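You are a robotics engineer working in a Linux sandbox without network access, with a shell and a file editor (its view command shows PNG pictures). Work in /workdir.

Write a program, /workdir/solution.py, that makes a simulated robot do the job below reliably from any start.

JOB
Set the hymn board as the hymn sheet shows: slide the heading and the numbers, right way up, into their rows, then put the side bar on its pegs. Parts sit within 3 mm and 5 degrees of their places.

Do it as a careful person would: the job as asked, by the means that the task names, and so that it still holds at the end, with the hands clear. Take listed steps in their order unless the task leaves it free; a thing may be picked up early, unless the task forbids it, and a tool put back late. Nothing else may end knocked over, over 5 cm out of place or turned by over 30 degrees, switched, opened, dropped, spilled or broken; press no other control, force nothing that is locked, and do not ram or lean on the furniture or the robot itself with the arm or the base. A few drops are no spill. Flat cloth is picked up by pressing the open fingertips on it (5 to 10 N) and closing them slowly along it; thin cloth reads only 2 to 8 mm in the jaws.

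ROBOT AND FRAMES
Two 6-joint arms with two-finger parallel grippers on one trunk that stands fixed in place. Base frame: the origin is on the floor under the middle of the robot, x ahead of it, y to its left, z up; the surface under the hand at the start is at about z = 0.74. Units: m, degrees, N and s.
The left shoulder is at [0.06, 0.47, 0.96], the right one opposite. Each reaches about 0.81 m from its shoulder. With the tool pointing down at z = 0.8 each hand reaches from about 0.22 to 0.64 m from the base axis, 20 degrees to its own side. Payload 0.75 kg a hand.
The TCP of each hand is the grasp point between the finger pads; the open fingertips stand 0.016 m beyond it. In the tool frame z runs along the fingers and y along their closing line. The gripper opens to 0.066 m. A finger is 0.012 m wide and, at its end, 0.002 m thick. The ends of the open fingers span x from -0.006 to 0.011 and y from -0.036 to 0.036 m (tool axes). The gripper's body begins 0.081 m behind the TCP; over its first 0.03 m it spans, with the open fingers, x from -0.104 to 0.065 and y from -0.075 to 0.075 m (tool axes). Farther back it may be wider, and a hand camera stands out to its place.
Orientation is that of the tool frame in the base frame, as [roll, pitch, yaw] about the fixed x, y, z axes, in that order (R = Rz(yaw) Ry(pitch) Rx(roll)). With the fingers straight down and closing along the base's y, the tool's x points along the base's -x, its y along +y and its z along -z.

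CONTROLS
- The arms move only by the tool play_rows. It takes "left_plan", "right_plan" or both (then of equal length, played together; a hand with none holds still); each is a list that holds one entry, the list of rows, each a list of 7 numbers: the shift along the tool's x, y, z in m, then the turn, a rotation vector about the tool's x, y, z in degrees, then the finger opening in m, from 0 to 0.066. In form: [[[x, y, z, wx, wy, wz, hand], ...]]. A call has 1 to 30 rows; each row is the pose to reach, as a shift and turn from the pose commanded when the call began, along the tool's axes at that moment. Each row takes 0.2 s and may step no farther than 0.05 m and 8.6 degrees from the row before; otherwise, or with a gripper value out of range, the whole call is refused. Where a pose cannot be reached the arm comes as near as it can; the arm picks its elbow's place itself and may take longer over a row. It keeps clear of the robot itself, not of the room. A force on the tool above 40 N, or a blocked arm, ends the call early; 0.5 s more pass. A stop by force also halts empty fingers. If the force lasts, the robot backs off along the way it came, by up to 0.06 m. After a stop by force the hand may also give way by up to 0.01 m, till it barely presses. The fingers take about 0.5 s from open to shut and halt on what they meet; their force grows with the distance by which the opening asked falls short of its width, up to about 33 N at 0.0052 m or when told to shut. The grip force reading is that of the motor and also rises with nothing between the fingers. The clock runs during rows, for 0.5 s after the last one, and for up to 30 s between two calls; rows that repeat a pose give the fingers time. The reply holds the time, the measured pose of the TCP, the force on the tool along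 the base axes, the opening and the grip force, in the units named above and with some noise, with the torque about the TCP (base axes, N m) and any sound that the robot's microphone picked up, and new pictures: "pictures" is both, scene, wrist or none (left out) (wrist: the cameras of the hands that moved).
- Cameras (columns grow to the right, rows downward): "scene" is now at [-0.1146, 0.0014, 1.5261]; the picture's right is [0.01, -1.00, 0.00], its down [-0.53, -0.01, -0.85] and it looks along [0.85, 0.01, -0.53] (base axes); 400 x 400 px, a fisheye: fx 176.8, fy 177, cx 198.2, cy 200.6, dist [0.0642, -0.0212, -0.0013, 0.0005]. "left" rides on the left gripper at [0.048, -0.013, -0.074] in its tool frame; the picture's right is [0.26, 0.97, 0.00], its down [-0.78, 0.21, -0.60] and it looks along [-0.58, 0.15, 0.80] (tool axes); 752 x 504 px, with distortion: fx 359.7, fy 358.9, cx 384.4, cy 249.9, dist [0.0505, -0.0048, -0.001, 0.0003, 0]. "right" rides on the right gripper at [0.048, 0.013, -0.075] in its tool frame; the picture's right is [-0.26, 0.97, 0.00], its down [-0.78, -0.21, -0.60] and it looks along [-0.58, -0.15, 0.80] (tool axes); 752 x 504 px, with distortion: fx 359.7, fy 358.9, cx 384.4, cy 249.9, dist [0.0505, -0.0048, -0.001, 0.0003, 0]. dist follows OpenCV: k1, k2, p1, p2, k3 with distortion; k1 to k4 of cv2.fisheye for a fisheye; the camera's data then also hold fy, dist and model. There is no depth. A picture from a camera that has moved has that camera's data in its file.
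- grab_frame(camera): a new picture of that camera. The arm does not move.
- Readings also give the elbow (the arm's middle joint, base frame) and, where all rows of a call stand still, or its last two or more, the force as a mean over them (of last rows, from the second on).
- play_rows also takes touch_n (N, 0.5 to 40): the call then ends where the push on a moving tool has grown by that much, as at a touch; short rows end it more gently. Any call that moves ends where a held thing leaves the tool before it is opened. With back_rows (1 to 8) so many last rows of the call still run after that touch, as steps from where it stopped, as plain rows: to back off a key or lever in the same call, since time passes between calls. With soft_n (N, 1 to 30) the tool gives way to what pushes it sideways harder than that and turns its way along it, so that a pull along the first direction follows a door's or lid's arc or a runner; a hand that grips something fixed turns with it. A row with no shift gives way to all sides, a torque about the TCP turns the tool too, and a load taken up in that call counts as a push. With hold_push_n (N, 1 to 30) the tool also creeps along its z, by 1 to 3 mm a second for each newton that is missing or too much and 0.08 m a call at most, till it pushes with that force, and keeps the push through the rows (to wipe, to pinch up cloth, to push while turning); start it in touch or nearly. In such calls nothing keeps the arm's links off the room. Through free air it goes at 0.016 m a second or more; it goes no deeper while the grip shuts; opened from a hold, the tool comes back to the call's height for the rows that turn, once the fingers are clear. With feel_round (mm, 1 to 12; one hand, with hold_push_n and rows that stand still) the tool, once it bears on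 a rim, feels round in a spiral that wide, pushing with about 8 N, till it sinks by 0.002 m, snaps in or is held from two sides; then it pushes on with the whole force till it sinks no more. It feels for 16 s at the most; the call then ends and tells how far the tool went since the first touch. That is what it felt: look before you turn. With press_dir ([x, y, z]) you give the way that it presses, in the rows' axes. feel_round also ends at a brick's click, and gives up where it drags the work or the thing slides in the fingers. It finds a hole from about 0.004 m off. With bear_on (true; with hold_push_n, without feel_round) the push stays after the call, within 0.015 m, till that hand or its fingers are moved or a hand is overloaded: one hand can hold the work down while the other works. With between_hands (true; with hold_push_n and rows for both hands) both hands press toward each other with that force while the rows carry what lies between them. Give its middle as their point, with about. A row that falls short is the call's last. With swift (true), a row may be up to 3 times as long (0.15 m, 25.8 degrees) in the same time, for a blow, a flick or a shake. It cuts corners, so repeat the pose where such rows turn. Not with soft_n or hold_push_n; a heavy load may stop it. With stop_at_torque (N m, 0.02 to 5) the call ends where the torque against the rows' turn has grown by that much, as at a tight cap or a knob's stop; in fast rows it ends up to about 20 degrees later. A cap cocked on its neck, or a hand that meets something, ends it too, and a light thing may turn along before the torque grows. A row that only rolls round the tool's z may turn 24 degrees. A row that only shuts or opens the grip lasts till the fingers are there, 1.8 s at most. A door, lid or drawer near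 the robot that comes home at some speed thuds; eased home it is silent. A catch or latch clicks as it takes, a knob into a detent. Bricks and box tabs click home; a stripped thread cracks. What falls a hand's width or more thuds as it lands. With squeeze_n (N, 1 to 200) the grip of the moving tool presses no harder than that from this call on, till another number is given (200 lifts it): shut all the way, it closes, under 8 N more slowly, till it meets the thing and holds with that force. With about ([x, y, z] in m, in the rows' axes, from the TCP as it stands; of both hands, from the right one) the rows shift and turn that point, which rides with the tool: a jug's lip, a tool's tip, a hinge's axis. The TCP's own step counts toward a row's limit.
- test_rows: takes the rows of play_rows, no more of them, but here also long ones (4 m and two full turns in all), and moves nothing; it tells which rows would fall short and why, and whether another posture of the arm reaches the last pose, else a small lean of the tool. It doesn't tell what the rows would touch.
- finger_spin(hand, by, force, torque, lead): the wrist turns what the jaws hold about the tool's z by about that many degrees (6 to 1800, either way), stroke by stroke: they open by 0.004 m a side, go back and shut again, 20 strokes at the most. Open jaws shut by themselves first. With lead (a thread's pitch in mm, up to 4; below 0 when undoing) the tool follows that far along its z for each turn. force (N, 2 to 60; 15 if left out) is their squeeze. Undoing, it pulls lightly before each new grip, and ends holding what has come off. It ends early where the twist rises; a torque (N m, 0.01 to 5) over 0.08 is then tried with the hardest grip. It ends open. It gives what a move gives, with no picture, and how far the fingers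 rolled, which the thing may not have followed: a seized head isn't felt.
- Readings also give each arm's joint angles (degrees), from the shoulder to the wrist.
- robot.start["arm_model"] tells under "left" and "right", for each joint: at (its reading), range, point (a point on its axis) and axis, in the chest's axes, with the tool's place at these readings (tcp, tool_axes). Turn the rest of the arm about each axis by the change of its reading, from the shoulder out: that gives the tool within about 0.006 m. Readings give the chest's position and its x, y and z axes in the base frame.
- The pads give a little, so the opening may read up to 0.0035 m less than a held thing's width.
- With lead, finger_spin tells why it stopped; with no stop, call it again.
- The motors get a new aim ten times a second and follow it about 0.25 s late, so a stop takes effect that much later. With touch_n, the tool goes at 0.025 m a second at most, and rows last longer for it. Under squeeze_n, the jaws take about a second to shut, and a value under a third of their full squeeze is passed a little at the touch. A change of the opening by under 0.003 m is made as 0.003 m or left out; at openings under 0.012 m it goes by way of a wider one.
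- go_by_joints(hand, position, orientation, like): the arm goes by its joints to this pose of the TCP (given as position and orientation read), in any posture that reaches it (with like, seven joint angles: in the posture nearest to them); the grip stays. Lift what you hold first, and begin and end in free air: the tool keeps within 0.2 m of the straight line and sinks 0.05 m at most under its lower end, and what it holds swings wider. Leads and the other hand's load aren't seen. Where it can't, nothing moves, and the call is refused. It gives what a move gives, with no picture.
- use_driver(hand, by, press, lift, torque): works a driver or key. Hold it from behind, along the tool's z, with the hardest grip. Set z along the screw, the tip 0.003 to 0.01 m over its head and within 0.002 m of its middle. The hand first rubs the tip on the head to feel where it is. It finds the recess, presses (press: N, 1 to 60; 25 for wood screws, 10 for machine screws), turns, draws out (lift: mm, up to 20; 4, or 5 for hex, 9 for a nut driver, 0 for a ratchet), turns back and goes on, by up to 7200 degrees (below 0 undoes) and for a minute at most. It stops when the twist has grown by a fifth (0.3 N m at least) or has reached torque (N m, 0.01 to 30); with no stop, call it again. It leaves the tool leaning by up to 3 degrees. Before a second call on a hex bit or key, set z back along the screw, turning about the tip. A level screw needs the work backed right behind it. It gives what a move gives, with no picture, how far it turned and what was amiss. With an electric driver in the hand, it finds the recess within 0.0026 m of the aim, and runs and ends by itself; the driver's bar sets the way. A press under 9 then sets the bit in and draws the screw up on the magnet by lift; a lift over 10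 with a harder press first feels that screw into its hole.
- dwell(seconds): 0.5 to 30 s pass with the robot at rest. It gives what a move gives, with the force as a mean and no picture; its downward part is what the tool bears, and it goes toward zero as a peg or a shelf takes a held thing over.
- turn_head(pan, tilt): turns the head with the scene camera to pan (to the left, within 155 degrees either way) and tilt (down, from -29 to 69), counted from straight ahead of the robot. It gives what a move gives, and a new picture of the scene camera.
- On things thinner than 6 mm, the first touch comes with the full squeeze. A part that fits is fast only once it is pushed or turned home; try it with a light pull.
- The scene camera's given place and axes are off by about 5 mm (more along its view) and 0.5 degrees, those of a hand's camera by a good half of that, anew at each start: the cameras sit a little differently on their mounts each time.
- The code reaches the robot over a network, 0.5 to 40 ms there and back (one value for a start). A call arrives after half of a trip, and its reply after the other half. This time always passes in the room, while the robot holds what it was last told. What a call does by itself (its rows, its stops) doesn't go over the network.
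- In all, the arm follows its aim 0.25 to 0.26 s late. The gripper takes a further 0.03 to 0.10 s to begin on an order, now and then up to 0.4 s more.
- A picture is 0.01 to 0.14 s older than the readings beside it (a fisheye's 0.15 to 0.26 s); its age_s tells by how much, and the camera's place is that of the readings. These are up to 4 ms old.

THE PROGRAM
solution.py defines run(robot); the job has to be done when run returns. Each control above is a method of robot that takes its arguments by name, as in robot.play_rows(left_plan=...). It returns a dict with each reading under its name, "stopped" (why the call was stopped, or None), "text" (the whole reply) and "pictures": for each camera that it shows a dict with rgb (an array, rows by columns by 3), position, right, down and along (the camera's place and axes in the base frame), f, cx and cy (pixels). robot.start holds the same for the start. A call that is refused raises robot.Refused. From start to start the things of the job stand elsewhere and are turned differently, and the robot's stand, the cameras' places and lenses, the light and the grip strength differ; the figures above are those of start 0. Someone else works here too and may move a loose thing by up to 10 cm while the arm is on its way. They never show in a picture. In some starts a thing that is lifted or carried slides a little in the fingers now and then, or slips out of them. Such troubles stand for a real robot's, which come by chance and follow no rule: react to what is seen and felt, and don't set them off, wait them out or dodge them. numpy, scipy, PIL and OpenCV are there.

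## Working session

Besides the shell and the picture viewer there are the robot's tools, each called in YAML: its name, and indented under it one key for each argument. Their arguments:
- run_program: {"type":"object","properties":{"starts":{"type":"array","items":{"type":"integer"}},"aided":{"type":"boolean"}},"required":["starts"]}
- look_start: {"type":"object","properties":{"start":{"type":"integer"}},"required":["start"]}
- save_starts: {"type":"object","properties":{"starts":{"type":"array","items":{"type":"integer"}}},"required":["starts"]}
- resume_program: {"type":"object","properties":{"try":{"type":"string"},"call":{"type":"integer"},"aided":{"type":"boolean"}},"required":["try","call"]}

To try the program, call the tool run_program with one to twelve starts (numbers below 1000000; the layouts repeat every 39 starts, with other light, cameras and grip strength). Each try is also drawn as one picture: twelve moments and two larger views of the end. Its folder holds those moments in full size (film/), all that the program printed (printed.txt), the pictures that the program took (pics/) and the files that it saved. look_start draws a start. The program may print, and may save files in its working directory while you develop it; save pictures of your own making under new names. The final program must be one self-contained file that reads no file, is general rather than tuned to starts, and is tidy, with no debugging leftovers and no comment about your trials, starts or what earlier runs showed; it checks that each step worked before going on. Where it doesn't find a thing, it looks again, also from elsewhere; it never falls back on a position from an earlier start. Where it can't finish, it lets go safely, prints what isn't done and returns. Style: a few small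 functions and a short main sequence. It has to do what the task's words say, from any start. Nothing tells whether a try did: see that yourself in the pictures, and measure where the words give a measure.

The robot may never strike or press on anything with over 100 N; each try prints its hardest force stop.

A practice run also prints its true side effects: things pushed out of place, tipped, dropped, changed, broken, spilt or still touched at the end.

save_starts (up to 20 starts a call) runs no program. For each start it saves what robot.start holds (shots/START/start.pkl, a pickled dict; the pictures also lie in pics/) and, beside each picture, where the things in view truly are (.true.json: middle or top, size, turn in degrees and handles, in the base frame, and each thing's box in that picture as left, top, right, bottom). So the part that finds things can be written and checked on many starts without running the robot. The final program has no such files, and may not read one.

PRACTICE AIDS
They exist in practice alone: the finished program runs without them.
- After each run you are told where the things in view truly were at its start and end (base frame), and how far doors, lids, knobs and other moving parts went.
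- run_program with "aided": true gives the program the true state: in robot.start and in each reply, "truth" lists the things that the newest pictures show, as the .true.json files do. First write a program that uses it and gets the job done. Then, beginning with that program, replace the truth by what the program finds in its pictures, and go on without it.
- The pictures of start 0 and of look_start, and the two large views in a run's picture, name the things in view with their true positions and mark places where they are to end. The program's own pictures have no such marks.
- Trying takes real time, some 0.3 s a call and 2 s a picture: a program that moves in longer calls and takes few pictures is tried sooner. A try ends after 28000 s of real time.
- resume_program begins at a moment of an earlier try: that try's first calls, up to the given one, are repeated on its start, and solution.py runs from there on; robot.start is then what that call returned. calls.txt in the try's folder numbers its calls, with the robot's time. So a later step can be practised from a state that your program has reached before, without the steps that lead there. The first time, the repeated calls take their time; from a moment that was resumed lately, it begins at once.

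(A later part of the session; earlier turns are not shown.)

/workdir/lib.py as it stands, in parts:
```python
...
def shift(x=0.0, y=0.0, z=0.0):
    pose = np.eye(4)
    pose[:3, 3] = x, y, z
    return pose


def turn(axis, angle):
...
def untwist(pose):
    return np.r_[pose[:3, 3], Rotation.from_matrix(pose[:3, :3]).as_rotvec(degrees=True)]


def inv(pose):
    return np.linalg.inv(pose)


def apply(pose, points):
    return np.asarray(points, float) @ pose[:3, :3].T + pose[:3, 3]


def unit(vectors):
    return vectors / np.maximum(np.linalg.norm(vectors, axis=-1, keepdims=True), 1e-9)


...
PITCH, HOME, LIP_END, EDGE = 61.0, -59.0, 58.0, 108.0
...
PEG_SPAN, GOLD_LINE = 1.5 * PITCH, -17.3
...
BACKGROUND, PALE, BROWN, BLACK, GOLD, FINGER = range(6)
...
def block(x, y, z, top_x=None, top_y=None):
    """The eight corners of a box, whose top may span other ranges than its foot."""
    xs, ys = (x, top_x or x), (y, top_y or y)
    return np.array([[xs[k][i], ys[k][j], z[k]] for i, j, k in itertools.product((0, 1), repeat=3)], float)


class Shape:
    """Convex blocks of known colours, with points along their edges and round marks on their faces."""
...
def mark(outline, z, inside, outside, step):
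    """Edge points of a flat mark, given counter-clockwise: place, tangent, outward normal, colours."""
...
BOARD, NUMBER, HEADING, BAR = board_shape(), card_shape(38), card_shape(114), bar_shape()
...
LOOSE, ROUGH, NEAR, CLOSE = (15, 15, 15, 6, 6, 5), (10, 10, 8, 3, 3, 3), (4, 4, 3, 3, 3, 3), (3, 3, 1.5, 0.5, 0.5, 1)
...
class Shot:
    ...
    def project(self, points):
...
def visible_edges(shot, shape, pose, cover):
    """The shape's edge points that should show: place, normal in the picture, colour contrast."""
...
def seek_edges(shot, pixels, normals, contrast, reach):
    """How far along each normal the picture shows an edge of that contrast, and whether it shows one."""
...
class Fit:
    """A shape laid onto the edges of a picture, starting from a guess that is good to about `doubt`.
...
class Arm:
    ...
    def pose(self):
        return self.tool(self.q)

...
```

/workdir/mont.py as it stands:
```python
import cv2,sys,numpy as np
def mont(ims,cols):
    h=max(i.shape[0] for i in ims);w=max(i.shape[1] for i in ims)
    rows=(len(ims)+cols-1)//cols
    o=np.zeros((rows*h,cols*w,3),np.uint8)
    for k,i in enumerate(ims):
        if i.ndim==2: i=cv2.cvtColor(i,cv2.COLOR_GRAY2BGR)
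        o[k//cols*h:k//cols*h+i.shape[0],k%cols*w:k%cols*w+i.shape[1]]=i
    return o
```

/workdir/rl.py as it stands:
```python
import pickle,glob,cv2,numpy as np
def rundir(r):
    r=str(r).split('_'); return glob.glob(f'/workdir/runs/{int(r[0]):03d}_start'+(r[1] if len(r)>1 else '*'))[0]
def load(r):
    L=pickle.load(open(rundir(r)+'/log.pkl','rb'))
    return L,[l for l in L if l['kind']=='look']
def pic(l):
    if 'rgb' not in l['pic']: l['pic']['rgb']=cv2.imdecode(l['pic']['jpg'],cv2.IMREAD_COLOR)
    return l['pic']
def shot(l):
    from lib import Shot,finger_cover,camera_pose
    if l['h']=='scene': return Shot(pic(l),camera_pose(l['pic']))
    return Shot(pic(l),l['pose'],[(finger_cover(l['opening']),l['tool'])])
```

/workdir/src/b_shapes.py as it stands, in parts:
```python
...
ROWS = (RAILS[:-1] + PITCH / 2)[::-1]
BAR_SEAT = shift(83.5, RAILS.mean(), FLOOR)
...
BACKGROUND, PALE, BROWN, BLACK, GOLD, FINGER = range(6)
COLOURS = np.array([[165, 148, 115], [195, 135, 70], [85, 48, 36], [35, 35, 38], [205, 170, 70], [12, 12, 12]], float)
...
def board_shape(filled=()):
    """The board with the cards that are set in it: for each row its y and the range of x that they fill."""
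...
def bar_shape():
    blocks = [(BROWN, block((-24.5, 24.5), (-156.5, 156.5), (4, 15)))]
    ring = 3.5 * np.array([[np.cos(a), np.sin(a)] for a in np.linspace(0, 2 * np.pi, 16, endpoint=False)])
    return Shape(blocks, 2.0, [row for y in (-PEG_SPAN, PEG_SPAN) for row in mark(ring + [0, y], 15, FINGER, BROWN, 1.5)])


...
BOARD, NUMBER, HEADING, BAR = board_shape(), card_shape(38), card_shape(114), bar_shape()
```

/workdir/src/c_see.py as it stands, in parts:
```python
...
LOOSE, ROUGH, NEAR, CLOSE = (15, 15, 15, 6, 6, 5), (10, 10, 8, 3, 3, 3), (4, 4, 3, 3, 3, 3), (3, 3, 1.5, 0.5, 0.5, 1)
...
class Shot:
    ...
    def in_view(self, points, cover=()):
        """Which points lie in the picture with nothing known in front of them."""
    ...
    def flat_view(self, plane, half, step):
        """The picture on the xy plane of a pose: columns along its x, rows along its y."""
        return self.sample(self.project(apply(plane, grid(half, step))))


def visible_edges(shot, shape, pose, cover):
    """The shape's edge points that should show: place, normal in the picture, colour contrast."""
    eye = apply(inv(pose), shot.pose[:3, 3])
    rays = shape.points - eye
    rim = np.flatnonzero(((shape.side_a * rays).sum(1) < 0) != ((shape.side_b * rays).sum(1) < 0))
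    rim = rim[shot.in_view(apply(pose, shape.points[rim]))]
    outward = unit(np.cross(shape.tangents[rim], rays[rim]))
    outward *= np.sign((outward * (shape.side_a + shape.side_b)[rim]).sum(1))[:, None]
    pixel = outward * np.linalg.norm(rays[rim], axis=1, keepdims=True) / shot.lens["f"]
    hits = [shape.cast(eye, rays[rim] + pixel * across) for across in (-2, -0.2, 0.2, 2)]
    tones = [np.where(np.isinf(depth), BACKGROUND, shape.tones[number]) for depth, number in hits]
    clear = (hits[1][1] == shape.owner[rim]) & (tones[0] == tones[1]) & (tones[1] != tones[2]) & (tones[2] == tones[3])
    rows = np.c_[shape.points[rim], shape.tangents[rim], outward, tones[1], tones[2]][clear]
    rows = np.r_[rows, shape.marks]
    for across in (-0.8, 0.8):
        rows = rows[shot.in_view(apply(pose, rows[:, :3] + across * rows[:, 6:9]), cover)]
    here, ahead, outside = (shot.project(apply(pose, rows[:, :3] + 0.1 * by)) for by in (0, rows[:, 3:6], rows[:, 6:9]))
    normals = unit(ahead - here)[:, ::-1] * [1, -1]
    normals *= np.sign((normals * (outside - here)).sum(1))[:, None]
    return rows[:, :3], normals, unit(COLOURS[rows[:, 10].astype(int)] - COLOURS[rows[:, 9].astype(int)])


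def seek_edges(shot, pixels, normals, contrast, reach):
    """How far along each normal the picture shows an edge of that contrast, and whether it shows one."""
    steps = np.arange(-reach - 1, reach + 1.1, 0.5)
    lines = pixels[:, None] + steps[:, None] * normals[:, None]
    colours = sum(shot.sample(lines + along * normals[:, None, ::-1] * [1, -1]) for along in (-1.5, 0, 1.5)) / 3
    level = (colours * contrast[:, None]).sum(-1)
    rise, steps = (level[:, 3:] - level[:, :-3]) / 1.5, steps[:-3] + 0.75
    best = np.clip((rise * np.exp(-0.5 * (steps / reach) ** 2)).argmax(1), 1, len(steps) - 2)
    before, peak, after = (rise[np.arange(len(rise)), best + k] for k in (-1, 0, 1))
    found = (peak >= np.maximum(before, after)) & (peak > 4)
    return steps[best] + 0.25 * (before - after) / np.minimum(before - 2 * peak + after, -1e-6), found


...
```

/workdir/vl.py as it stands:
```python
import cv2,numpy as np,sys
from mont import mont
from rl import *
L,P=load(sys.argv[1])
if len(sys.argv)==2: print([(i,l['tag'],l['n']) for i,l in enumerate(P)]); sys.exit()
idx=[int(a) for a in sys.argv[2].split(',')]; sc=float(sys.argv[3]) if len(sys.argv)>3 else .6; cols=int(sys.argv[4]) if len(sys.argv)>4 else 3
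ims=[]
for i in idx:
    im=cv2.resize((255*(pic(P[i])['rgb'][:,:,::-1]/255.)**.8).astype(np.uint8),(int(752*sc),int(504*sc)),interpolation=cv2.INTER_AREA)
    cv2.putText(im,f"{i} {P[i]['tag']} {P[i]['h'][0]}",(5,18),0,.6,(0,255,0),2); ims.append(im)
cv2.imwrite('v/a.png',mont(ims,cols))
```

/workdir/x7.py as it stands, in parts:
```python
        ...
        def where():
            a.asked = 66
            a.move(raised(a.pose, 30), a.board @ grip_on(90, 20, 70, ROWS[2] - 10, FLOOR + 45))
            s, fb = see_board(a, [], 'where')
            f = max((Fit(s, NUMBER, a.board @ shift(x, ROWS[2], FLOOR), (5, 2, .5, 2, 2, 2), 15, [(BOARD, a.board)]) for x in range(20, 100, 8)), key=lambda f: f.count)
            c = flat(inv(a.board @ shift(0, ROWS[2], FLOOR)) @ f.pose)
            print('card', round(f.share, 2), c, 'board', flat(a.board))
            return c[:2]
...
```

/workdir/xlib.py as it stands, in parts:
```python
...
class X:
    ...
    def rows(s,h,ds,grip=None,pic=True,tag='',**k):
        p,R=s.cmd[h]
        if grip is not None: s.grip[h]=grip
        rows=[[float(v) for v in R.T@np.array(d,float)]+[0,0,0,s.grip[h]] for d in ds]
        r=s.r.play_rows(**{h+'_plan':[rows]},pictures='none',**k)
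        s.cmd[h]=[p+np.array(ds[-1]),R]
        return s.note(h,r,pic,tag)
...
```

View /workdir/runs/022_start0/film.png

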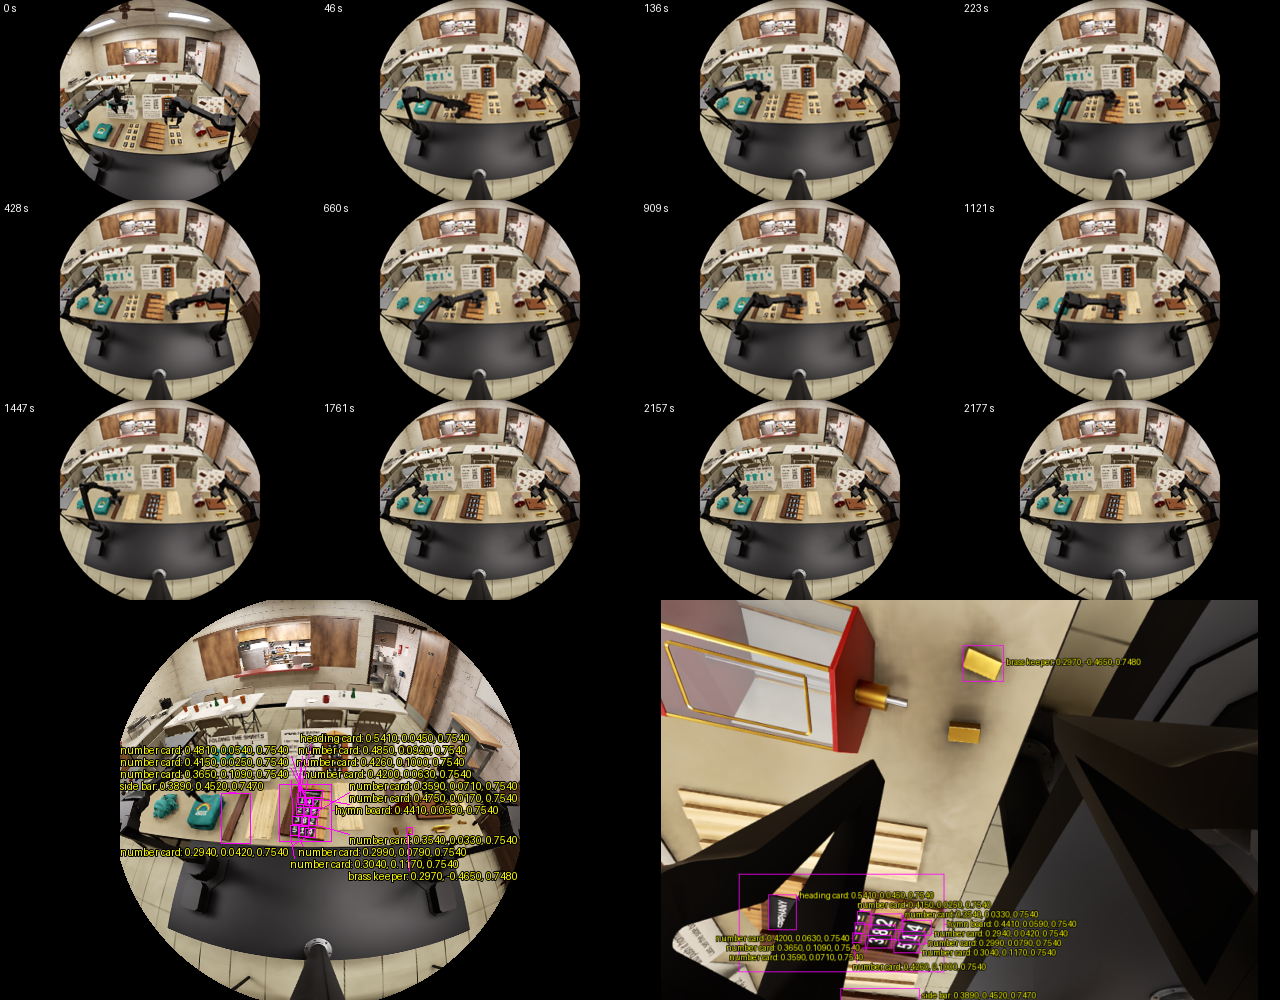

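```bash
cd /workdir && sed -n '41,58p;89,111p;171,290p' runs/022*/printed.txt | cut -c1-150 | sed -e 's/  */ /g'
```

```text
47/15 shift [-45. 0. 0.] 0.00 left [ -8. 27.6 23.2 180. 0. 90. ]
50/16 board 0.69 423 [452.7 59.4 739.4 0. -0.1 -96.6] [ 1.13 -1.28 -0.58 0. -0.13 0.01]
54/16 lag [-16.84 -10.92 -6.99] [14.2 -9.4 -1.6]
55/16 lag [-14.51 -10.5 -6.8 ] [14.8 -4.9 6.2]
56/16 lag [ 5.27 5.43 -6.97] [7.3 1.9 6.8]
60/17 find [398.2 55.4 740. 0. 0. -96.6] 0.79 537 [469.6 54.3 740.2 0.1 -0.5 -95.2]
60/17 shift [-60.48 6.14 -0.17] 0.00 left [ -8. -33.4 23.2 180. 0. 90. ]
62/18 board 0.57 263 [470.5 56.1 739.6 -0. -0.2 -95.1] [-1.9 0.73 -0.56 -0.11 0.35 0.16]
66/18 lag [-19.6 -9.71 -6.99] [11.1 -5.6 -1.3]
67/18 lag [-15.45 -7.66 -6.61] [11.8 0.5 10.8]
68/18 lag [ 0.91 0.54 -6.8 ] [9.4 2.3 8.8]
72/19 find [404.1 61.5 740. 0. 0. -95.1] 0.80 780 [351.5 63.7 739.8 0.3 -0.7 -93.9]
72/19 shift [57.63 -3.3 0.18] 0.00 left [ -8. -15.4 23.2 180. 0. 90. ]
74/20 board 0.65 306 [351.9 67.6 738.8 -0. -0.1 -93.7] [-3.86 0.12 -0.96 -0.29 0.56 0.24]
78/20 lag [26.68 17.29 -4.31] [-15.3 6.5 11.4]
79/20 lag [ 4.8 9.36 -5.64] [-15.2 4.4 12.6]
80/20 lag [-2.58 2.01 -5.96] [-6.7 -6.7 11.6]
84/21 find [415.6 59.2 740. 0. 0. -93.7] 0.77 673 [408.3 54.6 739.9 0.2 -0.5 -95.6]
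140/30 shift [42.52 2.91 0.16] 0.00 left [ -8. -15.4 23.2 180. 0. 90. ]
143/31 board 0.60 292 [409.7 60.3 739.2 -0. -0.2 -94.7] [-2.66 -2.13 -0.63 -0.01 0.02 0.12]
147/31 lag [20.53 13.75 -5.6 ] [-16.8 8.8 10.6]
148/31 lag [ 7.47 11.88 -5.81] [-17. 7. 10.8]
149/31 lag [ 7.34 10.47 -6.46] [-6.9 -8.8 14.4]
153/32 find [451. 50.6 740. 0. 0. -94.7] 0.79 690 [443.2 47.5 739.9 0.2 -0.6 -95.7]
153/32 shift [10.93 12.9 0.13] 0.00 left [ -8. -15.4 23.2 180. 0. 90. ]
155/33 board 0.68 328 [443.3 50.8 739. -0. -0.2 -95.5] [-3.24 -0.18 -0.82 -0.27 0.42 0.25]
159/33 lag [11.39 12.9 -4.03] [-0.1 -5.4 8.3]
160/33 lag [ 4.9 5.34 -4.23] [ 0.8 -7.5 11.5]
161/33 lag [ 5.19 5.04 -4.32] [-2.6 -7.8 9.9]
165/34 find [450.8 59.6 740. 0. 0. -95.5] 0.78 669 [443.7 47.3 739.9 0.2 -0.6 -95.7]
165/34 shift [10.42 13.14 0.13] 0.00 left [ -8. -15.4 23.2 180. 0. 90. ]
167/35 board 0.69 334 [443.5 50.8 738.9 -0. -0.2 -95.6] [-3.46 -0.56 -0.93 -0.22 0.42 0.18]
171/35 lag [12.79 13.29 -4.13] [-0.8 -5. 10.6]
172/35 lag [ 4.8 6.02 -4.43] [-12.8 4.8 7.4]
173/35 lag [ 4.58 5.41 -4.53] [-0.6 -9.5 11.2]
177/36 find [452. 59.1 740. 0. 0. -95.6] 0.77 659 [443.9 47.3 740.2 0.2 -0.6 -95.8]
177/36 shift [10.2 13.1 -0.18] 0.00 left [ -8. -15.4 23.2 180. 0. 90. ]
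179/37 board 0.68 323 [444. 50.6 739.1 -0. -0.2 -95.6] [-3.32 -0.26 -1.03 -0.23 0.4 0.23]
183/37 lag [ 9.35 11.8 -3.82] [ 0.1 -4.2 8.8]
184/37 lag [ 4.05 1.93 -4.02] [-1.8 -4.3 -1.1]
188/38 find [452.2 63. 740. 0. 0. -95.6] 0.79 683 [444.3 47.5 740.1 0.2 -0.6 -95.8]
244/52 carry 38.00 1.58 left [ 90. -26. -0.] [-0. -7.64] [81. 39.8 10.5 0. 0. 0. ]
247/53 part 0.91 0.95 203 [-215.5 -4. 12.6 -1.3 0.5 5.9] [-1.38 -1.84 -1.6 -1.11 1. 0.18] [ 0.05 0.14 0.66 1.69 -0.92 0.01]
247/53 face 0.9962366
251/53 at True [-0.1 -0.1 0.1 -0.1 0.1 -0.1]
252/53 shut 37.40 [-2.1 -0.5 -1.2 -0.2 -0. 0.2]
254/54 part 0.98 0.90 192 [-217.9 -4.2 46.9 -1.5 1.3 6.3] [-2.48 -0.57 0.03 -0.01 0.68 0.34] [-0. 0.14 0.44 1.76 -1.42 0.07]
254/54 face 0.99125314
256/55 board 0.60 126 [442.5 50.1 738.5 -0.8 -0.2 -96.2] [-0.53 -3.96 -1.39 -0.71 -0.06 -0.51]
256/55 part 0.78 0.92 196 [79.2 42.9 32.4 1.2 0.6 0.5] [-0.44 0.24 0.21 0.48 0.47 0.03] [-0.27 0.69 1.78 0. -0.17 -0.33]
256/55 face 0.99526983
269/55 aim False [-0.5 -0.4 -2. 0.1 0.8 -0.2]
270/55 down [ 1. 0.8 3.9 0.2 -0.2 0.2] [ 6. -11.9 4.2]
271/56 board 0.63 106 [442.9 50.3 738.4 -1. -0.3 -96.2] [-0.24 0.43 -0.08 -0.25 -0.09 -0.06]
271/56 part 0.67 0.90 193 [82.2 40.5 14.7 1.4 -0.1 0.5] [0.02 0.32 0.14 0.91 0.05 0.21] [-0.22 0.38 1.84 1.58 0.99 0.02]
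271/56 face 0.9950092
271/56 miss [1.19 0.73 4.19]
273/57 board 0.71 146 [442.4 50.1 738.4 -0.9 -0.3 -96.1] [ 0.25 -0.56 0.03 0.1 -0.02 0.14]
273/57 part 0.88 0.88 188 [80.1 39.9 29.2 0.2 -0.3 0. ] [-0.43 0.14 0.3 0.63 -0.49 0.08] [-0.06 0.2 0.77 1.17 -0.94 -0. ]
273/57 face 0.99485713
275/57 aim True [-0.1 0.3 0.5 0.1 -0.1 0.1]
276/57 down [ 0.5 1.1 3.7 0.2 -0.1 0.3] [-6.2 9.5 3.8]
277/58 board 0.64 112 [442.7 50.3 738.2 -1. -0.4 -96.2] [-0.21 0.36 -0.23 -0.04 -0.13 -0.11]
277/58 part 0.63 0.89 191 [81.6 40.7 14.5 1.9 1. 0.4] [-0.06 0.01 0.21 1.62 0.94 -0.02] [-0.25 0.4 1.98 1.05 0.22 0.05]
277/58 face 0.97469044
277/58 miss [0.63 0.89 4.02]
279/59 board 0.76 132 [442.2 49.8 738.3 -0.9 -0.3 -96.1] [ 0.46 -0.47 0.14 0.06 0.17 0.13]
279/59 part 0.70 0.89 191 [83.2 40.8 36. 0.2 -1. -0.1] [-0.02 0.13 -0.1 -0.19 -0.36 -0.08] [-0.22 0.23 1.66 1.46 -0.16 0.05]
279/59 face 0.9838928
281/59 aim True [ 0.9 0.4 0.1 0.3 -0.2 0.1]
282/59 down [ 3.1 1.1 4. 0.3 -0.4 0. ] [-9.6 15.1 3.2]
283/60 board 0.65 111 [442.6 50.6 738.4 -1. -0.4 -96.1] [-0.75 0.34 0.07 -0.06 -0.19 -0.07]
283/60 part 0.60 0.87 187 [84.6 40.7 14.5 1.3 -0.5 0.1] [-0.28 0.01 0.33 1. -0.32 -0.05] [-0.31 0.5 2.29 1.27 0.4 0.13]
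283/60 face 0.95281523
283/60 miss [3.57 0.88 4.01]
trying again: the part does not go in
286/60 trouble
291/61 find [442.6 50.6 740. 0. 0. -96.1] 0.79 701 [444.4 47.8 740.1 0.3 -0.7 -95.7]
293/62 twins 0.55 [299.2 257.6 752.1 0.6 2.4 -91.1] 0.99 [466.6 263.1 752.4 -1.2 2.3 -89.3] 0.64 [297.3 326.3 750.9 0.8 3.3 -93.6] 0.57 [379.3 328.3 7
293/62 carry 38.00 0.67 left [ 90. -26. -0.] [-0. -7.64] [81. 39.8 10.5 0. 0. 0. ]
295/63 part 0.96 0.97 207 [-218.2 0. 14.5 -2.2 2.9 6.4] [-1.99 -0.74 -0.45 -0.82 -0.2 0.03] [ 0.07 0.12 0.8 2.53 -2.1 0.08]
295/63 face 0.9956709
298/63 at True [-1.1 1. 0.5 0.1 -0. 0.2]
299/63 shut 37.40 [-0.6 -0.1 -0.7 -0.1 -0.3 -0.3]
301/64 part 0.98 0.97 209 [-219.1 -0.4 49.6 1. 1. 6.7] [-1.33 -0.5 -0.08 0.69 0.32 -0.01] [ 0.04 -0.05 -0.39 -0.5 -0.71 -0.03]
301/64 face 0.9922015
303/65 board 0.60 116 [442.9 49.8 738.2 0.1 -0.9 -96.2] [-1.87 -1.66 -1.86 -0.22 -0.21 -0.5 ]
303/65 part 0.81 0.95 205 [81.8 40.4 29.9 0.5 0.6 0.6] [-0.18 0.17 0.4 0.45 -0.21 0.03] [-0.01 -0.08 0.05 -0.21 -0.36 0.04]
303/65 face 0.9948025
309/65 aim True [-1.1 -0.2 0.4 -0.4 0.5 0.4]
310/65 down [ 0.1 0.3 1.7 0.3 0.3 -0.1] [ 5.6 -9. 6.9]
311/66 board 0.58 99 [443.4 50.9 738.4 -0.5 -0.8 -96.1] [-1.16 0.34 0.18 -0.5 0.09 0.08]
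311/66 part 0.50 0.95 205 [81.9 39.7 12.9 0.5 0.4 -0.2] [-0.46 0.22 0.41 -0.29 0.2 0.02] [-0.29 0.77 1.89 -2.61 4.01 -0.74]
311/66 face 0.9947809
311/66 miss [0.88 0.08 2.39]
315/67 board 0.69 194 [442.2 49.6 738.1 -0.5 -0.6 -95.9] [ 1.47 -1.05 -0.36 -0.08 0.16 0.16]
315/67 part 0.73 0.99 213 [81.3 40.1 12.4 1.2 2. -0.5] [ 0.82 -0.39 -1.16 0.61 1.76 -0.15] [-0.12 0.1 1.2 -0.49 0.54 0.14]
315/67 face 0.9978578
315/67 push 0.04 right [ 90. -20. -0.] 23
318/68 board 0.59 231 [446.2 49.5 739.6 -0.2 -0.4 -95.7] [-0.38 4.04 1.54 0.36 0.29 0.24]
318/68 part 0.70 0.95 204 [81.9 40. 12.2 0.3 1.4 -0.6] [-0.02 4.22 1.18 -0.52 -0.3 0.12] [-0.2 -0.25 -1.44 -0.16 0.16 0.02]
318/68 face 0.9991046
323/68 press [-0.3 2.7 0.1 0.1 -0.1 -0. ] [0.6 0.7 6.9] 23.60
324/68 pushed [ 6.5 6.2 1. 0.1 -0.4 -0.4] [-10.1 -16.1 6.6]
327/69 board 0.64 292 [447.3 51. 740. 0.1 -0.1 -95.3] [-1.6 0.92 0.43 0.23 0.22 0.42]
327/69 part 0.75 0.94 203 [37.5 40.4 12.3 0.7 0.8 -0.1] [1.09 1.73 0.79 0.95 1.04 0.27] [-0.09 0.32 0.78 -0.89 0.01 0.16]
327/69 face 0.9993104
327/69 push 0.10 left [ 90. -26. -0.] 23
330/70 board 0.64 212 [443.7 51.6 738.7 0.1 -0.6 -95.4] [-0.19 -3.68 -1.27 0.09 -0.45 -0.18]
330/70 part 0.76 0.98 211 [37.2 40.3 11.7 0.4 1. -0.1] [-0.43 -3.91 -1.48 -0.22 -0.29 -0.08] [-0.04 0.31 1.44 -0.39 1.15 -0.01]
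330/70 face 0.99791837
334/70 press [-1. -0.2 -0.6 0.5 0.1 0. ] [-6.5 8.4 6.5] 24.20
335/70 pushed [ 8.2 -3.6 0.7 0.6 -0.6 -0.6] [ 9.6 -15.4 -3.1]
338/71 board 0.69 248 [443.8 51.4 738.5 0.2 -0.7 -95.4] [ 0.16 0.17 -0.16 0.08 -0.09 0.01]
338/71 part 0.75 0.98 211 [37.4 39.6 11.6 1. -0.4 -0.1] [ 1.27 -0.01 -0.47 1.11 -0.49 -0.11] [-0.16 0.3 1.46 -1.01 0.89 0.03]
338/71 face 0.99876577
338/71 push 0.05 left [ 90. -20. -0.] 23
340/72 board 0.64 242 [443.8 52.1 738.8 0.3 -0.6 -95.3] [-0.65 -0.09 0.28 0.04 0.04 0.08]
340/72 part 0.93 0.97 209 [37.6 39.5 11.7 0.6 -0.4 -0.1] [-0.56 -0.14 0.38 -0.39 0.06 0.07] [-0.12 0.26 1.24 -0.65 1.02 -0.03]
340/72 face 0.9977897
343/72 press [ 2.3 1.4 -0.1 0.3 -0.5 0.1] [-9.6 11.9 4.3] 24.80
344/72 pushed [ 9.6 -2.3 0.7 0.3 -0.7 -0.5] [ 11.7 -18.6 -4.5]
347/73 board 0.69 288 [443.8 51.8 738.8 0.2 -0.6 -95.3] [ 0.27 0.01 -0.02 -0.05 0.07 0.01]
347/73 part 0.85 0.99 211 [37.3 39.6 13. -0. 0.4 -0.2] [-0.01 -0.15 0.91 -0.1 0.51 -0.16] [-0.04 0.09 0. -0.09 -0.02 0.07]
347/73 face 0.99764127
347/73 push 0.05 left [ 90. -20. -0.] 23
349/74 board 0.73 248 [443.8 52. 738.8 0.3 -0.6 -95.3] [-0.23 -0.04 0.02 0.08 -0.04 0. ]
349/74 part 0.81 0.99 211 [37.4 39.6 12.7 -0.6 0.7 -0.2] [-0.11 -0.07 -0.26 -0.49 0.19 -0.01] [0. 0.31 0.17 0.26 0.21 0.05]
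349/74 face 0.99744165
352/74 press [ 0.3 0.6 -1.1 0.1 0.3 0.2] [-9. 11.7 7.5] 22.00
353/74 pushed [ 9.7 -3. 0.6 0.4 -0.6 -0.5] [ 10.8 -17.5 -3.7]
356/75 board 0.68 285 [443.9 51.8 739. 0.2 -0.6 -95.4] [ 0.17 0.15 0.17 -0.1 0.04 -0.02]
356/75 part 0.80 0.99 210 [37.3 39.6 12.9 -0.4 0.3 -0.1] [-0.21 -0.03 0.94 -0.54 0.31 -0.15] [-0.06 0.08 0.24 0.19 0.25 0. ]
356/75 face 0.9973658
356/75 push 0.06 left [ 90. -20. -0.] 23
358/76 board 0.73 246 [443.9 51.8 738.7 0.2 -0.6 -95.3] [ 0.02 0.04 -0.34 0.05 -0.04 0.03]
358/76 part 0.83 0.98 209 [37.4 39.6 12.7 -0.8 0.8 -0.2] [ 0.07 0.06 -0.41 -0.29 0.49 0. ] [-0.01 -0.01 0.21 0.35 0.12 0.06]
358/76 face 0.99740297
361/76 press [-0.8 -0.3 -1. -0. 0.4 -0. ] [-7.2 8.9 8.5] 24.00
362/76 pushed [ 8.4 -3.6 0.7 0.3 -0.5 -0.5] [ 10.4 -18.2 -4.4]
365/77 board 0.67 284 [443.9 51.5 738.9 0.2 -0.6 -95.3] [ 0.36 0.03 0.25 -0.05 0.04 -0.01]
365/77 part 0.67 0.98 208 [37.4 39.6 13. -0.2 0.2 -0.1] [ 1.34 -0.13 1.18 -0.22 0.22 -0.11] [-0.07 0.37 0.15 -0.13 0.34 -0.03]
365/77 face 0.9973465
365/77 push 0.10 left [ 90. -20. -0.] 23
367/78 board 0.73 245 [443.9 52. 738.9 0.3 -0.6 -95.3] [-0.5 -0.09 0.02 0.09 -0.01 -0. ]
367/78 part 0.93 0.99 210 [37.5 39.7 12.7 -0.5 1. -0.2] [-0.39 -0.1 -0.18 -0.26 0.76 -0.05] [0. 0.12 0.13 0.15 0.27 0.06]
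367/78 face 0.99750865
371/78 press [-0.9 -0.1 -0.6 0.2 -0. -0.1] [-2.6 3.3 4.8] 23.60
372/78 pushed [ 8.7 -3.6 0.4 0.5 -0.7 -0.5] [ 11.1 -17.8 -4.7]
375/79 board 0.71 280 [444. 51.6 738.8 0.2 -0.6 -95.3] [ 0.33 0.13 -0.14 -0.08 -0.01 0.01]
375/79 part 0.70 0.99 209 [37.4 39.8 13. 0.1 1.2 -0.3] [ 1.02 0.1 0.81 0. 1.16 -0.28] [-0.06 -0.05 0.17 -0.35 -0.46 0.02]
375/79 face 0.9985122
375/79 push 0.08 left [ 90. -20. -0.] 23
377/80 board 0.74 250 [443.9 52.1 738.9 0.2 -0.6 -95.3] [-0.44 -0.17 0.08 0.03 -0.03 -0.01]
377/80 part 0.72 0.99 209 [37.5 39.7 12.6 -0.7 1.7 -0.3] [-0.39 -0.23 -0.32 -0.78 0.45 0. ] [ 0.02 0. 0.46 0.39 -0.1 0.07]
377/80 face 0.9972001
380/80 press [ 0.5 0.8 -0.5 0.2 0. 0.1] [-5.6 6.7 2.6] 24.50
381/80 pushed [ 8.1 -3.4 0.7 0.3 -0.7 -0.5] [ 10.4 -17.9 -4.8]
384/81 board 0.68 293 [443.7 53.1 738.7 0.2 -0.6 -95.2] [-0.96 -0.28 -0.12 -0.08 0.02 0.13]
384/81 part 0.74 1.00 211 [37.3 39.7 12.9 -0.4 0.8 -0.2] [ 0.13 -0.23 0.68 -0.45 0.82 -0.02] [-0.07 0.02 0.31 0.38 -0.67 -0.02]
384/81 face 0.997383
```

```bash
cd /workdir && python3 vl.py 22 234,235,236,237,238,239 0.7 3
```

```text
(no output)
```

View /workdir/v/a.png

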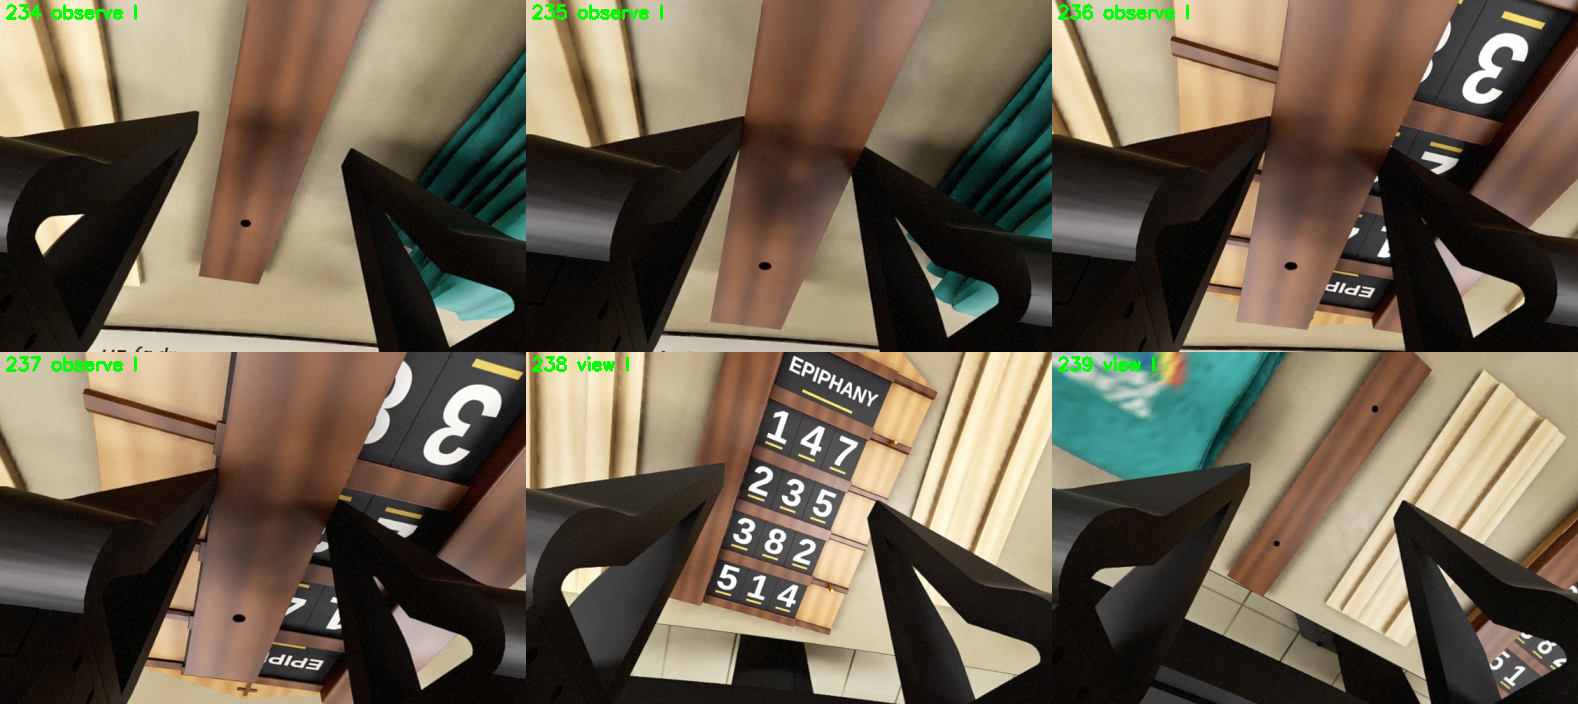

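```bash
cd /workdir && cat > ov.py <<'E'
import cv2,numpy as np
from lib import *
def overlay(s,shape,pose,cover=(),sc=2,im=None):
    if im is None: im=cv2.resize((255*(s.lens['rgb'][:,:,::-1]/255.)**.7).astype(np.uint8),None,fx=sc,fy=sc,interpolation=cv2.INTER_CUBIC)
    p,n,c=visible_edges(s,shape,pose,cover); px=s.project(apply(pose,p)); gap,found=seek_edges(s,px,n,c,2.5)
    for q,g,f in zip(px,gap,found):
        cv2.circle(im,tuple(int(round(v)) for v in (q+.5)*sc-.5),1,(0,255,0) if f and abs(g)<1 else (0,0,255),-1)
    return im
E
cat > t13.py <<'E'
from ov import *
from rl import *
L,P=load('22'); s=shot(P[239]); f=Fit(s,BAR,shift(395.1,450.3,742)@turn('z',-93.4),ROUGH,20); print(f.share,f.pose[:3,3])
a=overlay(s,BAR,f.pose,sc=2)[0:760,400:1200]
s=shot(P[240]); f=Fit(s,BAR,shift(395.1,450.3,742)@turn('z',-93.4),ROUGH,20); print(f.share,f.pose[:3,3])
b=overlay(s,BAR,f.pose,sc=2)[0:760,400:1200]
cv2.imwrite('v/a.png',np.hstack([a,b]))
E
python3 t13.py
```

```text
0.5797872340425532 [395.14928263 450.2732001  742.04825377]
0.5742574257425742 [395.47218942 449.74983919 742.94982861]
```

View /workdir/v/a.png

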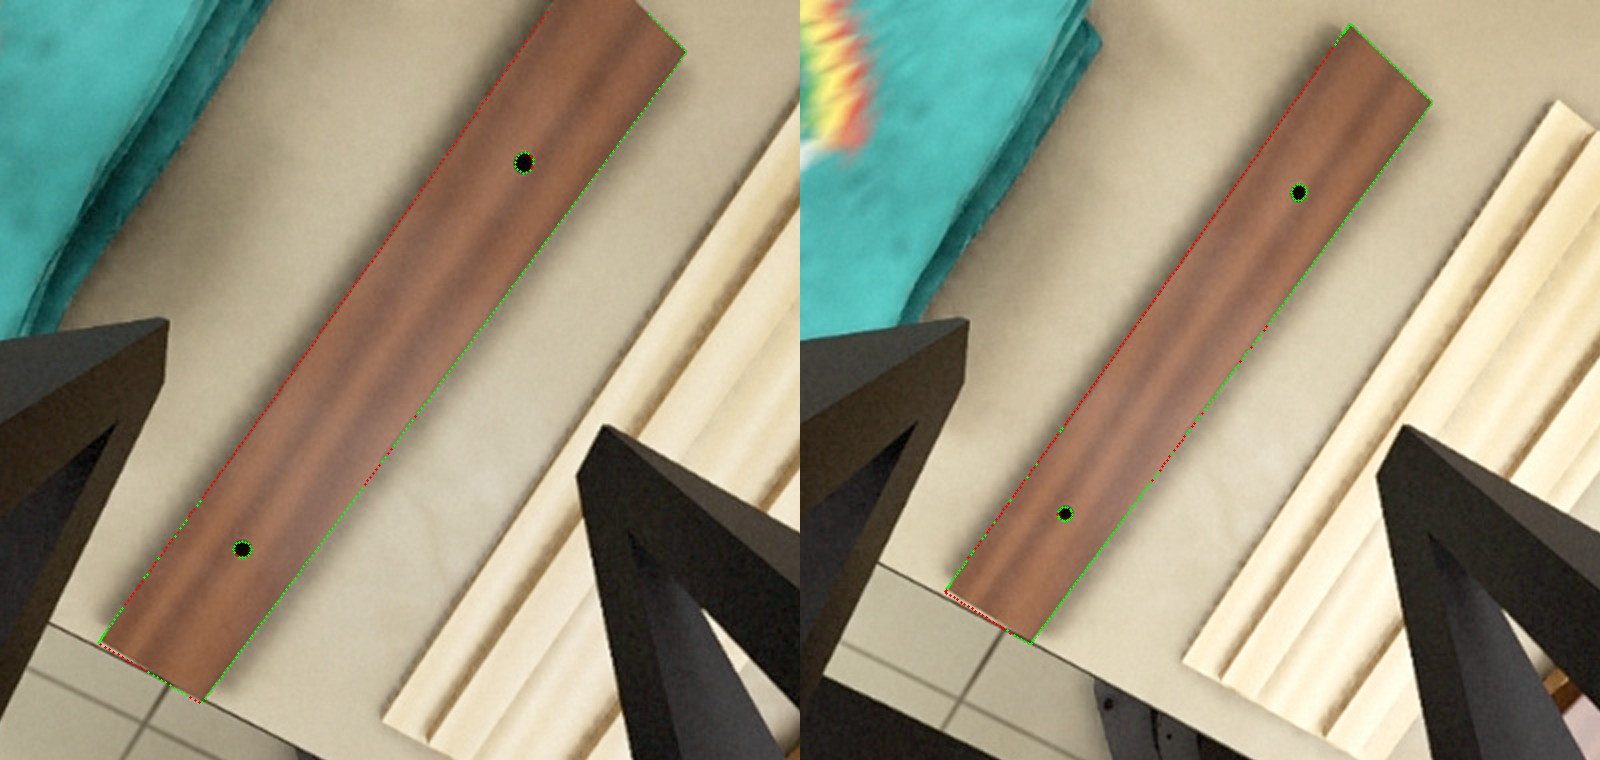

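```bash
cd /workdir && cat > t14.py <<'E'
from ov import *
from rl import *
L,P=load('22')
out=[]
bar=shift(411,457,740)@turn('z',-94)
best=[]
for i,l in enumerate(P[:160]):
    if l['h']=='scene': continue
    s=shot(l); c=s.pose[:3,3]; loc=apply(inv(bar),c); pts=apply(bar,[[24.5,y,7] for y in range(-150,151,30)])
    v=s.in_view(pts).mean()
    if v>.4: best.append((abs(loc[0])/loc[2],i,round(v,2),loc.round()))
best.sort(key=lambda b:-b[0]); print(best[:8])
for _,i,v,loc in best[:4]:
    s=shot(P[i]); f=Fit(s,BAR,bar,LOOSE,25); print(i,f.share,f.pose[:3,3])
    pl=f.pose@shift(24.5,0,7)@turn('z',90)@turn('x',90)
    v=s.flat_view(pl,(170,18),0.25)[::-1,:,::-1]; out.append((255*(v/255)**.6).astype(np.uint8))
cv2.imwrite('v/a.png',np.vstack(out))
E
python3 t14.py
```

```text
[(np.float64(3.23889194114936), 10, np.float64(1.0), array([536., -14., 166.])), (np.float64(1.0739462301732388), 127, np.float64(0.73), array([ 157., -144.,  146.])), (np.float64(1.0325403575346146), 128, np.float64(0.55), array([ 152., -144.,  147.]))]
10 0.8168316831683168 [399.1233791  464.26847019 731.21723393]
127 0.8013245033112583 [403.02096816 454.14169869 746.52016942]
128 0.6991150442477876 [408.1749209  459.4415531  740.27547068]
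```

View /workdir/v/a.png

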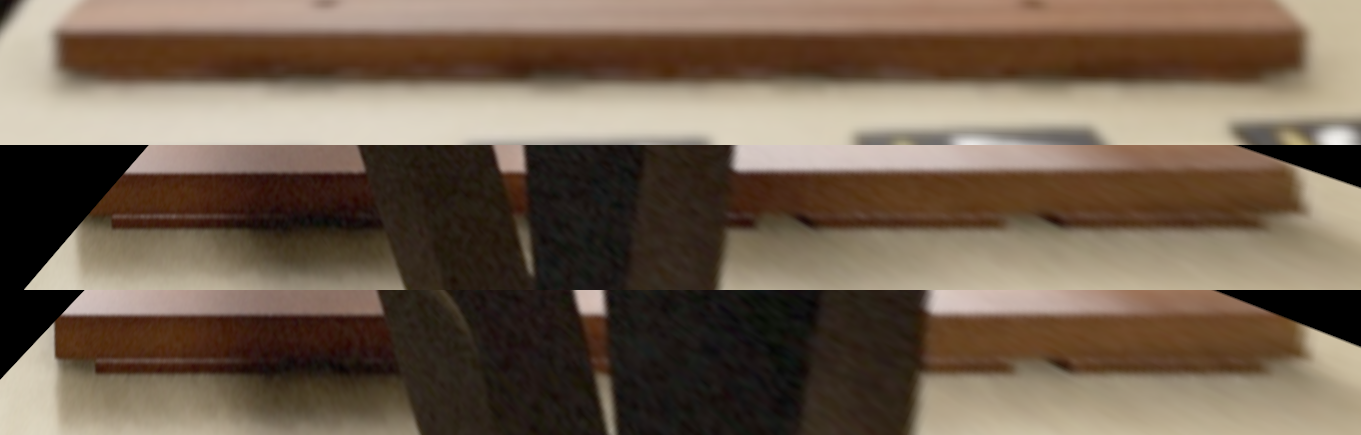

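```bash
cd /workdir && cat > t15.py <<'E'
from ov import *
from rl import *
L,P=load('22')
def bs(zb=3,top=15,inset=0,half=25,w=24.5,l=156.5,r=3.5):
    blocks=[(BROWN,block((-w,w),(-l,l),(zb,top)))]+[(BROWN,block((-w+inset,w-inset),(y-half,y+half),(0,zb))) for y in PITCH*np.arange(-2,3)]
    ring = r * np.array([[np.cos(a), np.sin(a)] for a in np.linspace(0, 2 * np.pi, 16, endpoint=False)])
    return Shape(blocks, 2.0, [row for y in (-PEG_SPAN, PEG_SPAN) for row in mark(ring + [0, y], top, FINGER, BROWN, 1.5)])
cases=[(127,shift(410,459,740)),(128,shift(408,459,740)),(13,shift(411,457,740)),(164,shift(411,457,740)),(239,shift(395,450,740)),(240,shift(395,450,740)),(242,shift(395,450,740)),(234,shift(397,450,740)),(235,shift(397,450,774))]
S={i:shot(P[i]) for i,_ in cases}
for k in [dict(),dict(zb=3.5),dict(zb=4),dict(inset=1),dict(inset=2),dict(top=14),dict(top=14,zb=2.8),dict(w=24.25),dict(w=24.75),dict(l=156),dict(l=157),dict(r=3.3),dict(r=3.8)]:
    sh=bs(**k); F=[Fit(S[i],sh,g@turn('z',-93.6),ROUGH,20) for i,g in cases]
    print(k,np.round([f.share for f in F],2),sum(f.count for f in F),np.round([f.pose[2,3] for f in F],1))
E
python3 t15.py
```

```text
{} [0.86 0.84 0.83 0.6  0.58 0.58 0.57 0.9  0.99] 1645 [739.9 740.2 740.  741.  742.  743.9 741.6 740.7 773.6]
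{'zb': 3.5} [0.87 0.85 0.82 0.6  0.57 0.6  0.58 0.9  0.99] 1656 [740.1 740.3 739.9 741.  742.2 743.8 741.5 740.7 773.6]
{'zb': 4} [0.87 0.88 0.82 0.6  0.58 0.58 0.58 0.9  0.99] 1655 [740.1 740.4 740.  741.  742.1 744.2 741.2 740.7 773.6]
{'inset': 1} [0.84 0.73 0.81 0.6  0.59 0.59 0.58 0.9  0.99] 1629 [741.3 740.2 745.9 741.  742.2 743.7 741.5 740.7 773.6]
{'inset': 2} [0.85 0.72 0.81 0.6  0.59 0.59 0.58 0.9  0.99] 1626 [743.2 740.2 745.9 741.  742.2 743.7 741.5 740.7 773.6]
{'top': 14} [0.86 0.82 0.84 0.6  0.58 0.58 0.58 0.9  0.99] 1645 [742.2 741.2 742.7 742.  743.  743.7 742.4 741.7 774.6]
{'top': 14, 'zb': 2.8} [0.88 0.83 0.85 0.6  0.57 0.57 0.59 0.9  0.99] 1645 [742.3 741.2 742.7 742.  743.  743.8 742.3 741.7 774.6]
{'w': 24.25} [0.87 0.84 0.82 0.59 0.56 0.56 0.57 0.9  0.98] 1624 [740.2 740.4 742.3 741.1 742.5 744.8 742.  742.  774.6]
{'w': 24.75} [0.87 0.82 0.84 0.62 0.57 0.6  0.58 0.9  0.99] 1670 [739.5 740.1 737.7 741.  743.  742.4 740.7 739.4 772.6]
{'l': 156} [0.85 0.84 0.83 0.61 0.56 0.57 0.56 0.91 0.99] 1637 [740.  740.9 739.9 741.8 742.9 744.3 741.6 740.7 773.6]
{'l': 157} [0.86 0.82 0.83 0.6  0.57 0.6  0.57 0.89 0.98] 1653 [739.8 739.6 740.  740.2 741.5 743.4 741.1 740.7 773.7]
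{'r': 3.3} [0.82 0.83 0.82 0.6  0.57 0.57 0.57 0.89 0.99] 1627 [739.8 740.5 740.  741.  742.1 742.9 741.4 740.7 773.6]
{'r': 3.8} [0.87 0.8  0.83 0.6  0.57 0.58 0.57 0.89 0.99] 1637 [739.4 740.1 740.3 741.  742.5 744.4 741.8 740.7 773.6]
```

```bash
cd /workdir && python3 - <<'E'
p='src/c_see.py'; s=open(p).read()
s=s.replace("""    return rows[:, :3], normals, unit(COLOURS[rows[:, 10].astype(int)] - COLOURS[rows[:, 9].astype(int)])
""","""    inner, outer = rows[:, 9:].astype(int).T
    known = (inner != BROWN) | (outer != BACKGROUND)
    return rows[:, :3], normals, unit(COLOURS[outer] - COLOURS[inner]) * known[:, None]
""")
s=s.replace('''    """The shape's edge points that should show: place, normal in the picture, colour contrast."""''','''    """The shape's edge points that should show: place, normal in the picture, colour contrast (zero if unknown)."""''')
s=s.replace("""    level = (colours * contrast[:, None]).sum(-1)
    rise, steps = (level[:, 3:] - level[:, :-3]) / 1.5, steps[:-3] + 0.75
""","""    change, steps = (colours[:, 3:] - colours[:, :-3]) / 1.5, steps[:-3] + 0.75
    rise = np.where(contrast.any(1)[:, None], (change * contrast[:, None]).sum(-1), np.linalg.norm(change, axis=-1))
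""")
open(p,'w').write(s)
p='src/b_shapes.py'; s=open(p).read()
s=s.replace("""    blocks = [(BROWN, block((-24.5, 24.5), (-156.5, 156.5), (4, 15)))]
""","""    blocks = [(BROWN, block((-24.5, 24.5), (-156.5, 156.5), (3.5, 15)))]
    blocks += [(BROWN, block((-24.5, 24.5), (y - 25, y + 25), (0, 3.5))) for y in ROWS - BAR_SEAT[1, 3]]
""")
open(p,'w').write(s)
E
./build.sh dev.py; cat > t15.py <<'E'
from ov import *
from rl import *
np.set_printoptions(suppress=True,precision=2,linewidth=200)
L,P=load('22')
B=shift(445,58.7,739.4)@turn('z',-96.9)
cases=[(127,shift(410,459,740)),(128,shift(408,459,740)),(13,shift(411,457,740)),(164,shift(411,457,740)),(239,shift(395,450,740)),(240,shift(395,450,740)),(242,shift(395,450,740)),(234,shift(397,450,740)),(235,shift(397,450,774))]
cases=[(i,g@turn('z',-93.6)) for i,g in cases]+[(236,B@shift(33,-53,37)),(237,B@shift(30,-53,19)),(231,B@shift(29.3,-56,34)),(244,shift(636,474,740)),(245,shift(636,500,740)),(246,shift(636,453,740))]
for i,g in cases:
    s=shot(P[i]); f=Fit(s,BAR,g,NEAR,18); print(i,round(f.share,2),f.count,untwist(inv(g)@f.pose),untwist(inv(f.pose)@P[i]['tool'])[:3])
M=board_shape([(r,(-58,56)) for r in ROWS])
for i in (17,19,21,32,238):
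    s=shot(P[i]); m=M if i>200 else BOARD
    g={17:shift(408.6,58,740),19:shift(351.5,63.7,740),21:shift(408,55,740),32:shift(443,47.5,740),238:B}[i]; g=shift(*g[:3,3])@turn('z',-95.5)
    print(i,[(round(f.share,2),f.count) for k in (-2,-1,0,1,2) for f in [Fit(s,m,g@shift(0,61*k),ROUGH,20)]])
E
python3 t15.py
```

```text
127 0.87 139 [-2.49 -1.62  0.14  0.36 -0.55 -0.1 ] [143.38 -92.99  62.19]
128 0.89 102 [-2.29  0.26  0.36  0.3  -0.77 -0.02] [136.25 -94.42  61.44]
13 0.92 116 [-0.07 -2.84 -1.15  0.02  0.02 -0.04] [136.81  41.23 203.32]
164 0.94 358 [-1.32  1.14  0.93  0.24 -0.95 -0.21] [ -7.22 -16.83 206.36]
239 0.88 322 [ 0.07  0.14  1.23  0.12 -1.22  0.27] [ -7.15 -20.17 204.76]
240 0.85 335 [ 0.42  0.57  2.53 -0.36 -0.68  0.18] [-13.08 -25.01 262.25]
242 0.89 339 [ 0.02  0.28  0.92  0.23 -1.01  0.25] [ -6.8  -15.86 205.18]
234 0.98 226 [-0.57 -0.82  0.67  0.09 -0.04  0.34] [ 0.99 19.17 57.46]
235 0.98 203 [-0.4  -3.13 -0.4  -0.05  0.13  0.36] [-0.4  19.26 23.5 ]
236 0.94 195 [-0.39 -0.67  0.05 -0.11 -0.84  0.2 ] [-0.44 19.35 23.57]
237 0.75 156 [-0.02 -2.87  2.07 -0.05 -0.22  0.22] [-1.54 22.   21.16]
231 0.83 170 [ 0.11 -0.71  0.13 -0.94 -0.02  0.27] [-0.66 19.34 23.6 ]
244 0.12 38 [ 2.54  0.65  0.27  0.42  0.28 -1.66] [-23.29   9.8  207.18]
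245 0.31 113 [ 8.17 -2.14  0.16 -1.34  1.07  1.06] [-35.25 -12.72 263.51]
246 0.11 36 [ 1.43 -0.98  0.33 -0.96 -0.02 -2.15] [-21.49   7.88 207.92]
17 [(np.float64(0.42), np.int64(404)), (np.float64(0.53), np.int64(525)), (np.float64(0.83), np.int64(695)), (np.float64(0.79), np.int64(541)), (np.float64(0.82), np.int64(430))]
19 [(np.float64(0.47), np.int64(380)), (np.float64(0.52), np.int64(487)), (np.float64(0.79), np.int64(778)), (np.float64(0.69), np.int64(568)), (np.float64(0.68), np.int64(463))]
21 [(np.float64(0.4), np.int64(382)), (np.float64(0.48), np.int64(467)), (np.float64(0.82), np.int64(710)), (np.float64(0.74), np.int64(523)), (np.float64(0.77), np.int64(430))]
32 [(np.float64(0.41), np.int64(389)), (np.float64(0.52), np.int64(495)), (np.float64(0.77), np.int64(675)), (np.float64(0.68), np.int64(483)), (np.float64(0.67), np.int64(374))]
238 [(np.float64(0.39), np.int64(349)), (np.float64(0.49), np.int64(478)), (np.float64(0.74), np.int64(638)), (np.float64(0.69), np.int64(489)), (np.float64(0.65), np.int64(360))]
```

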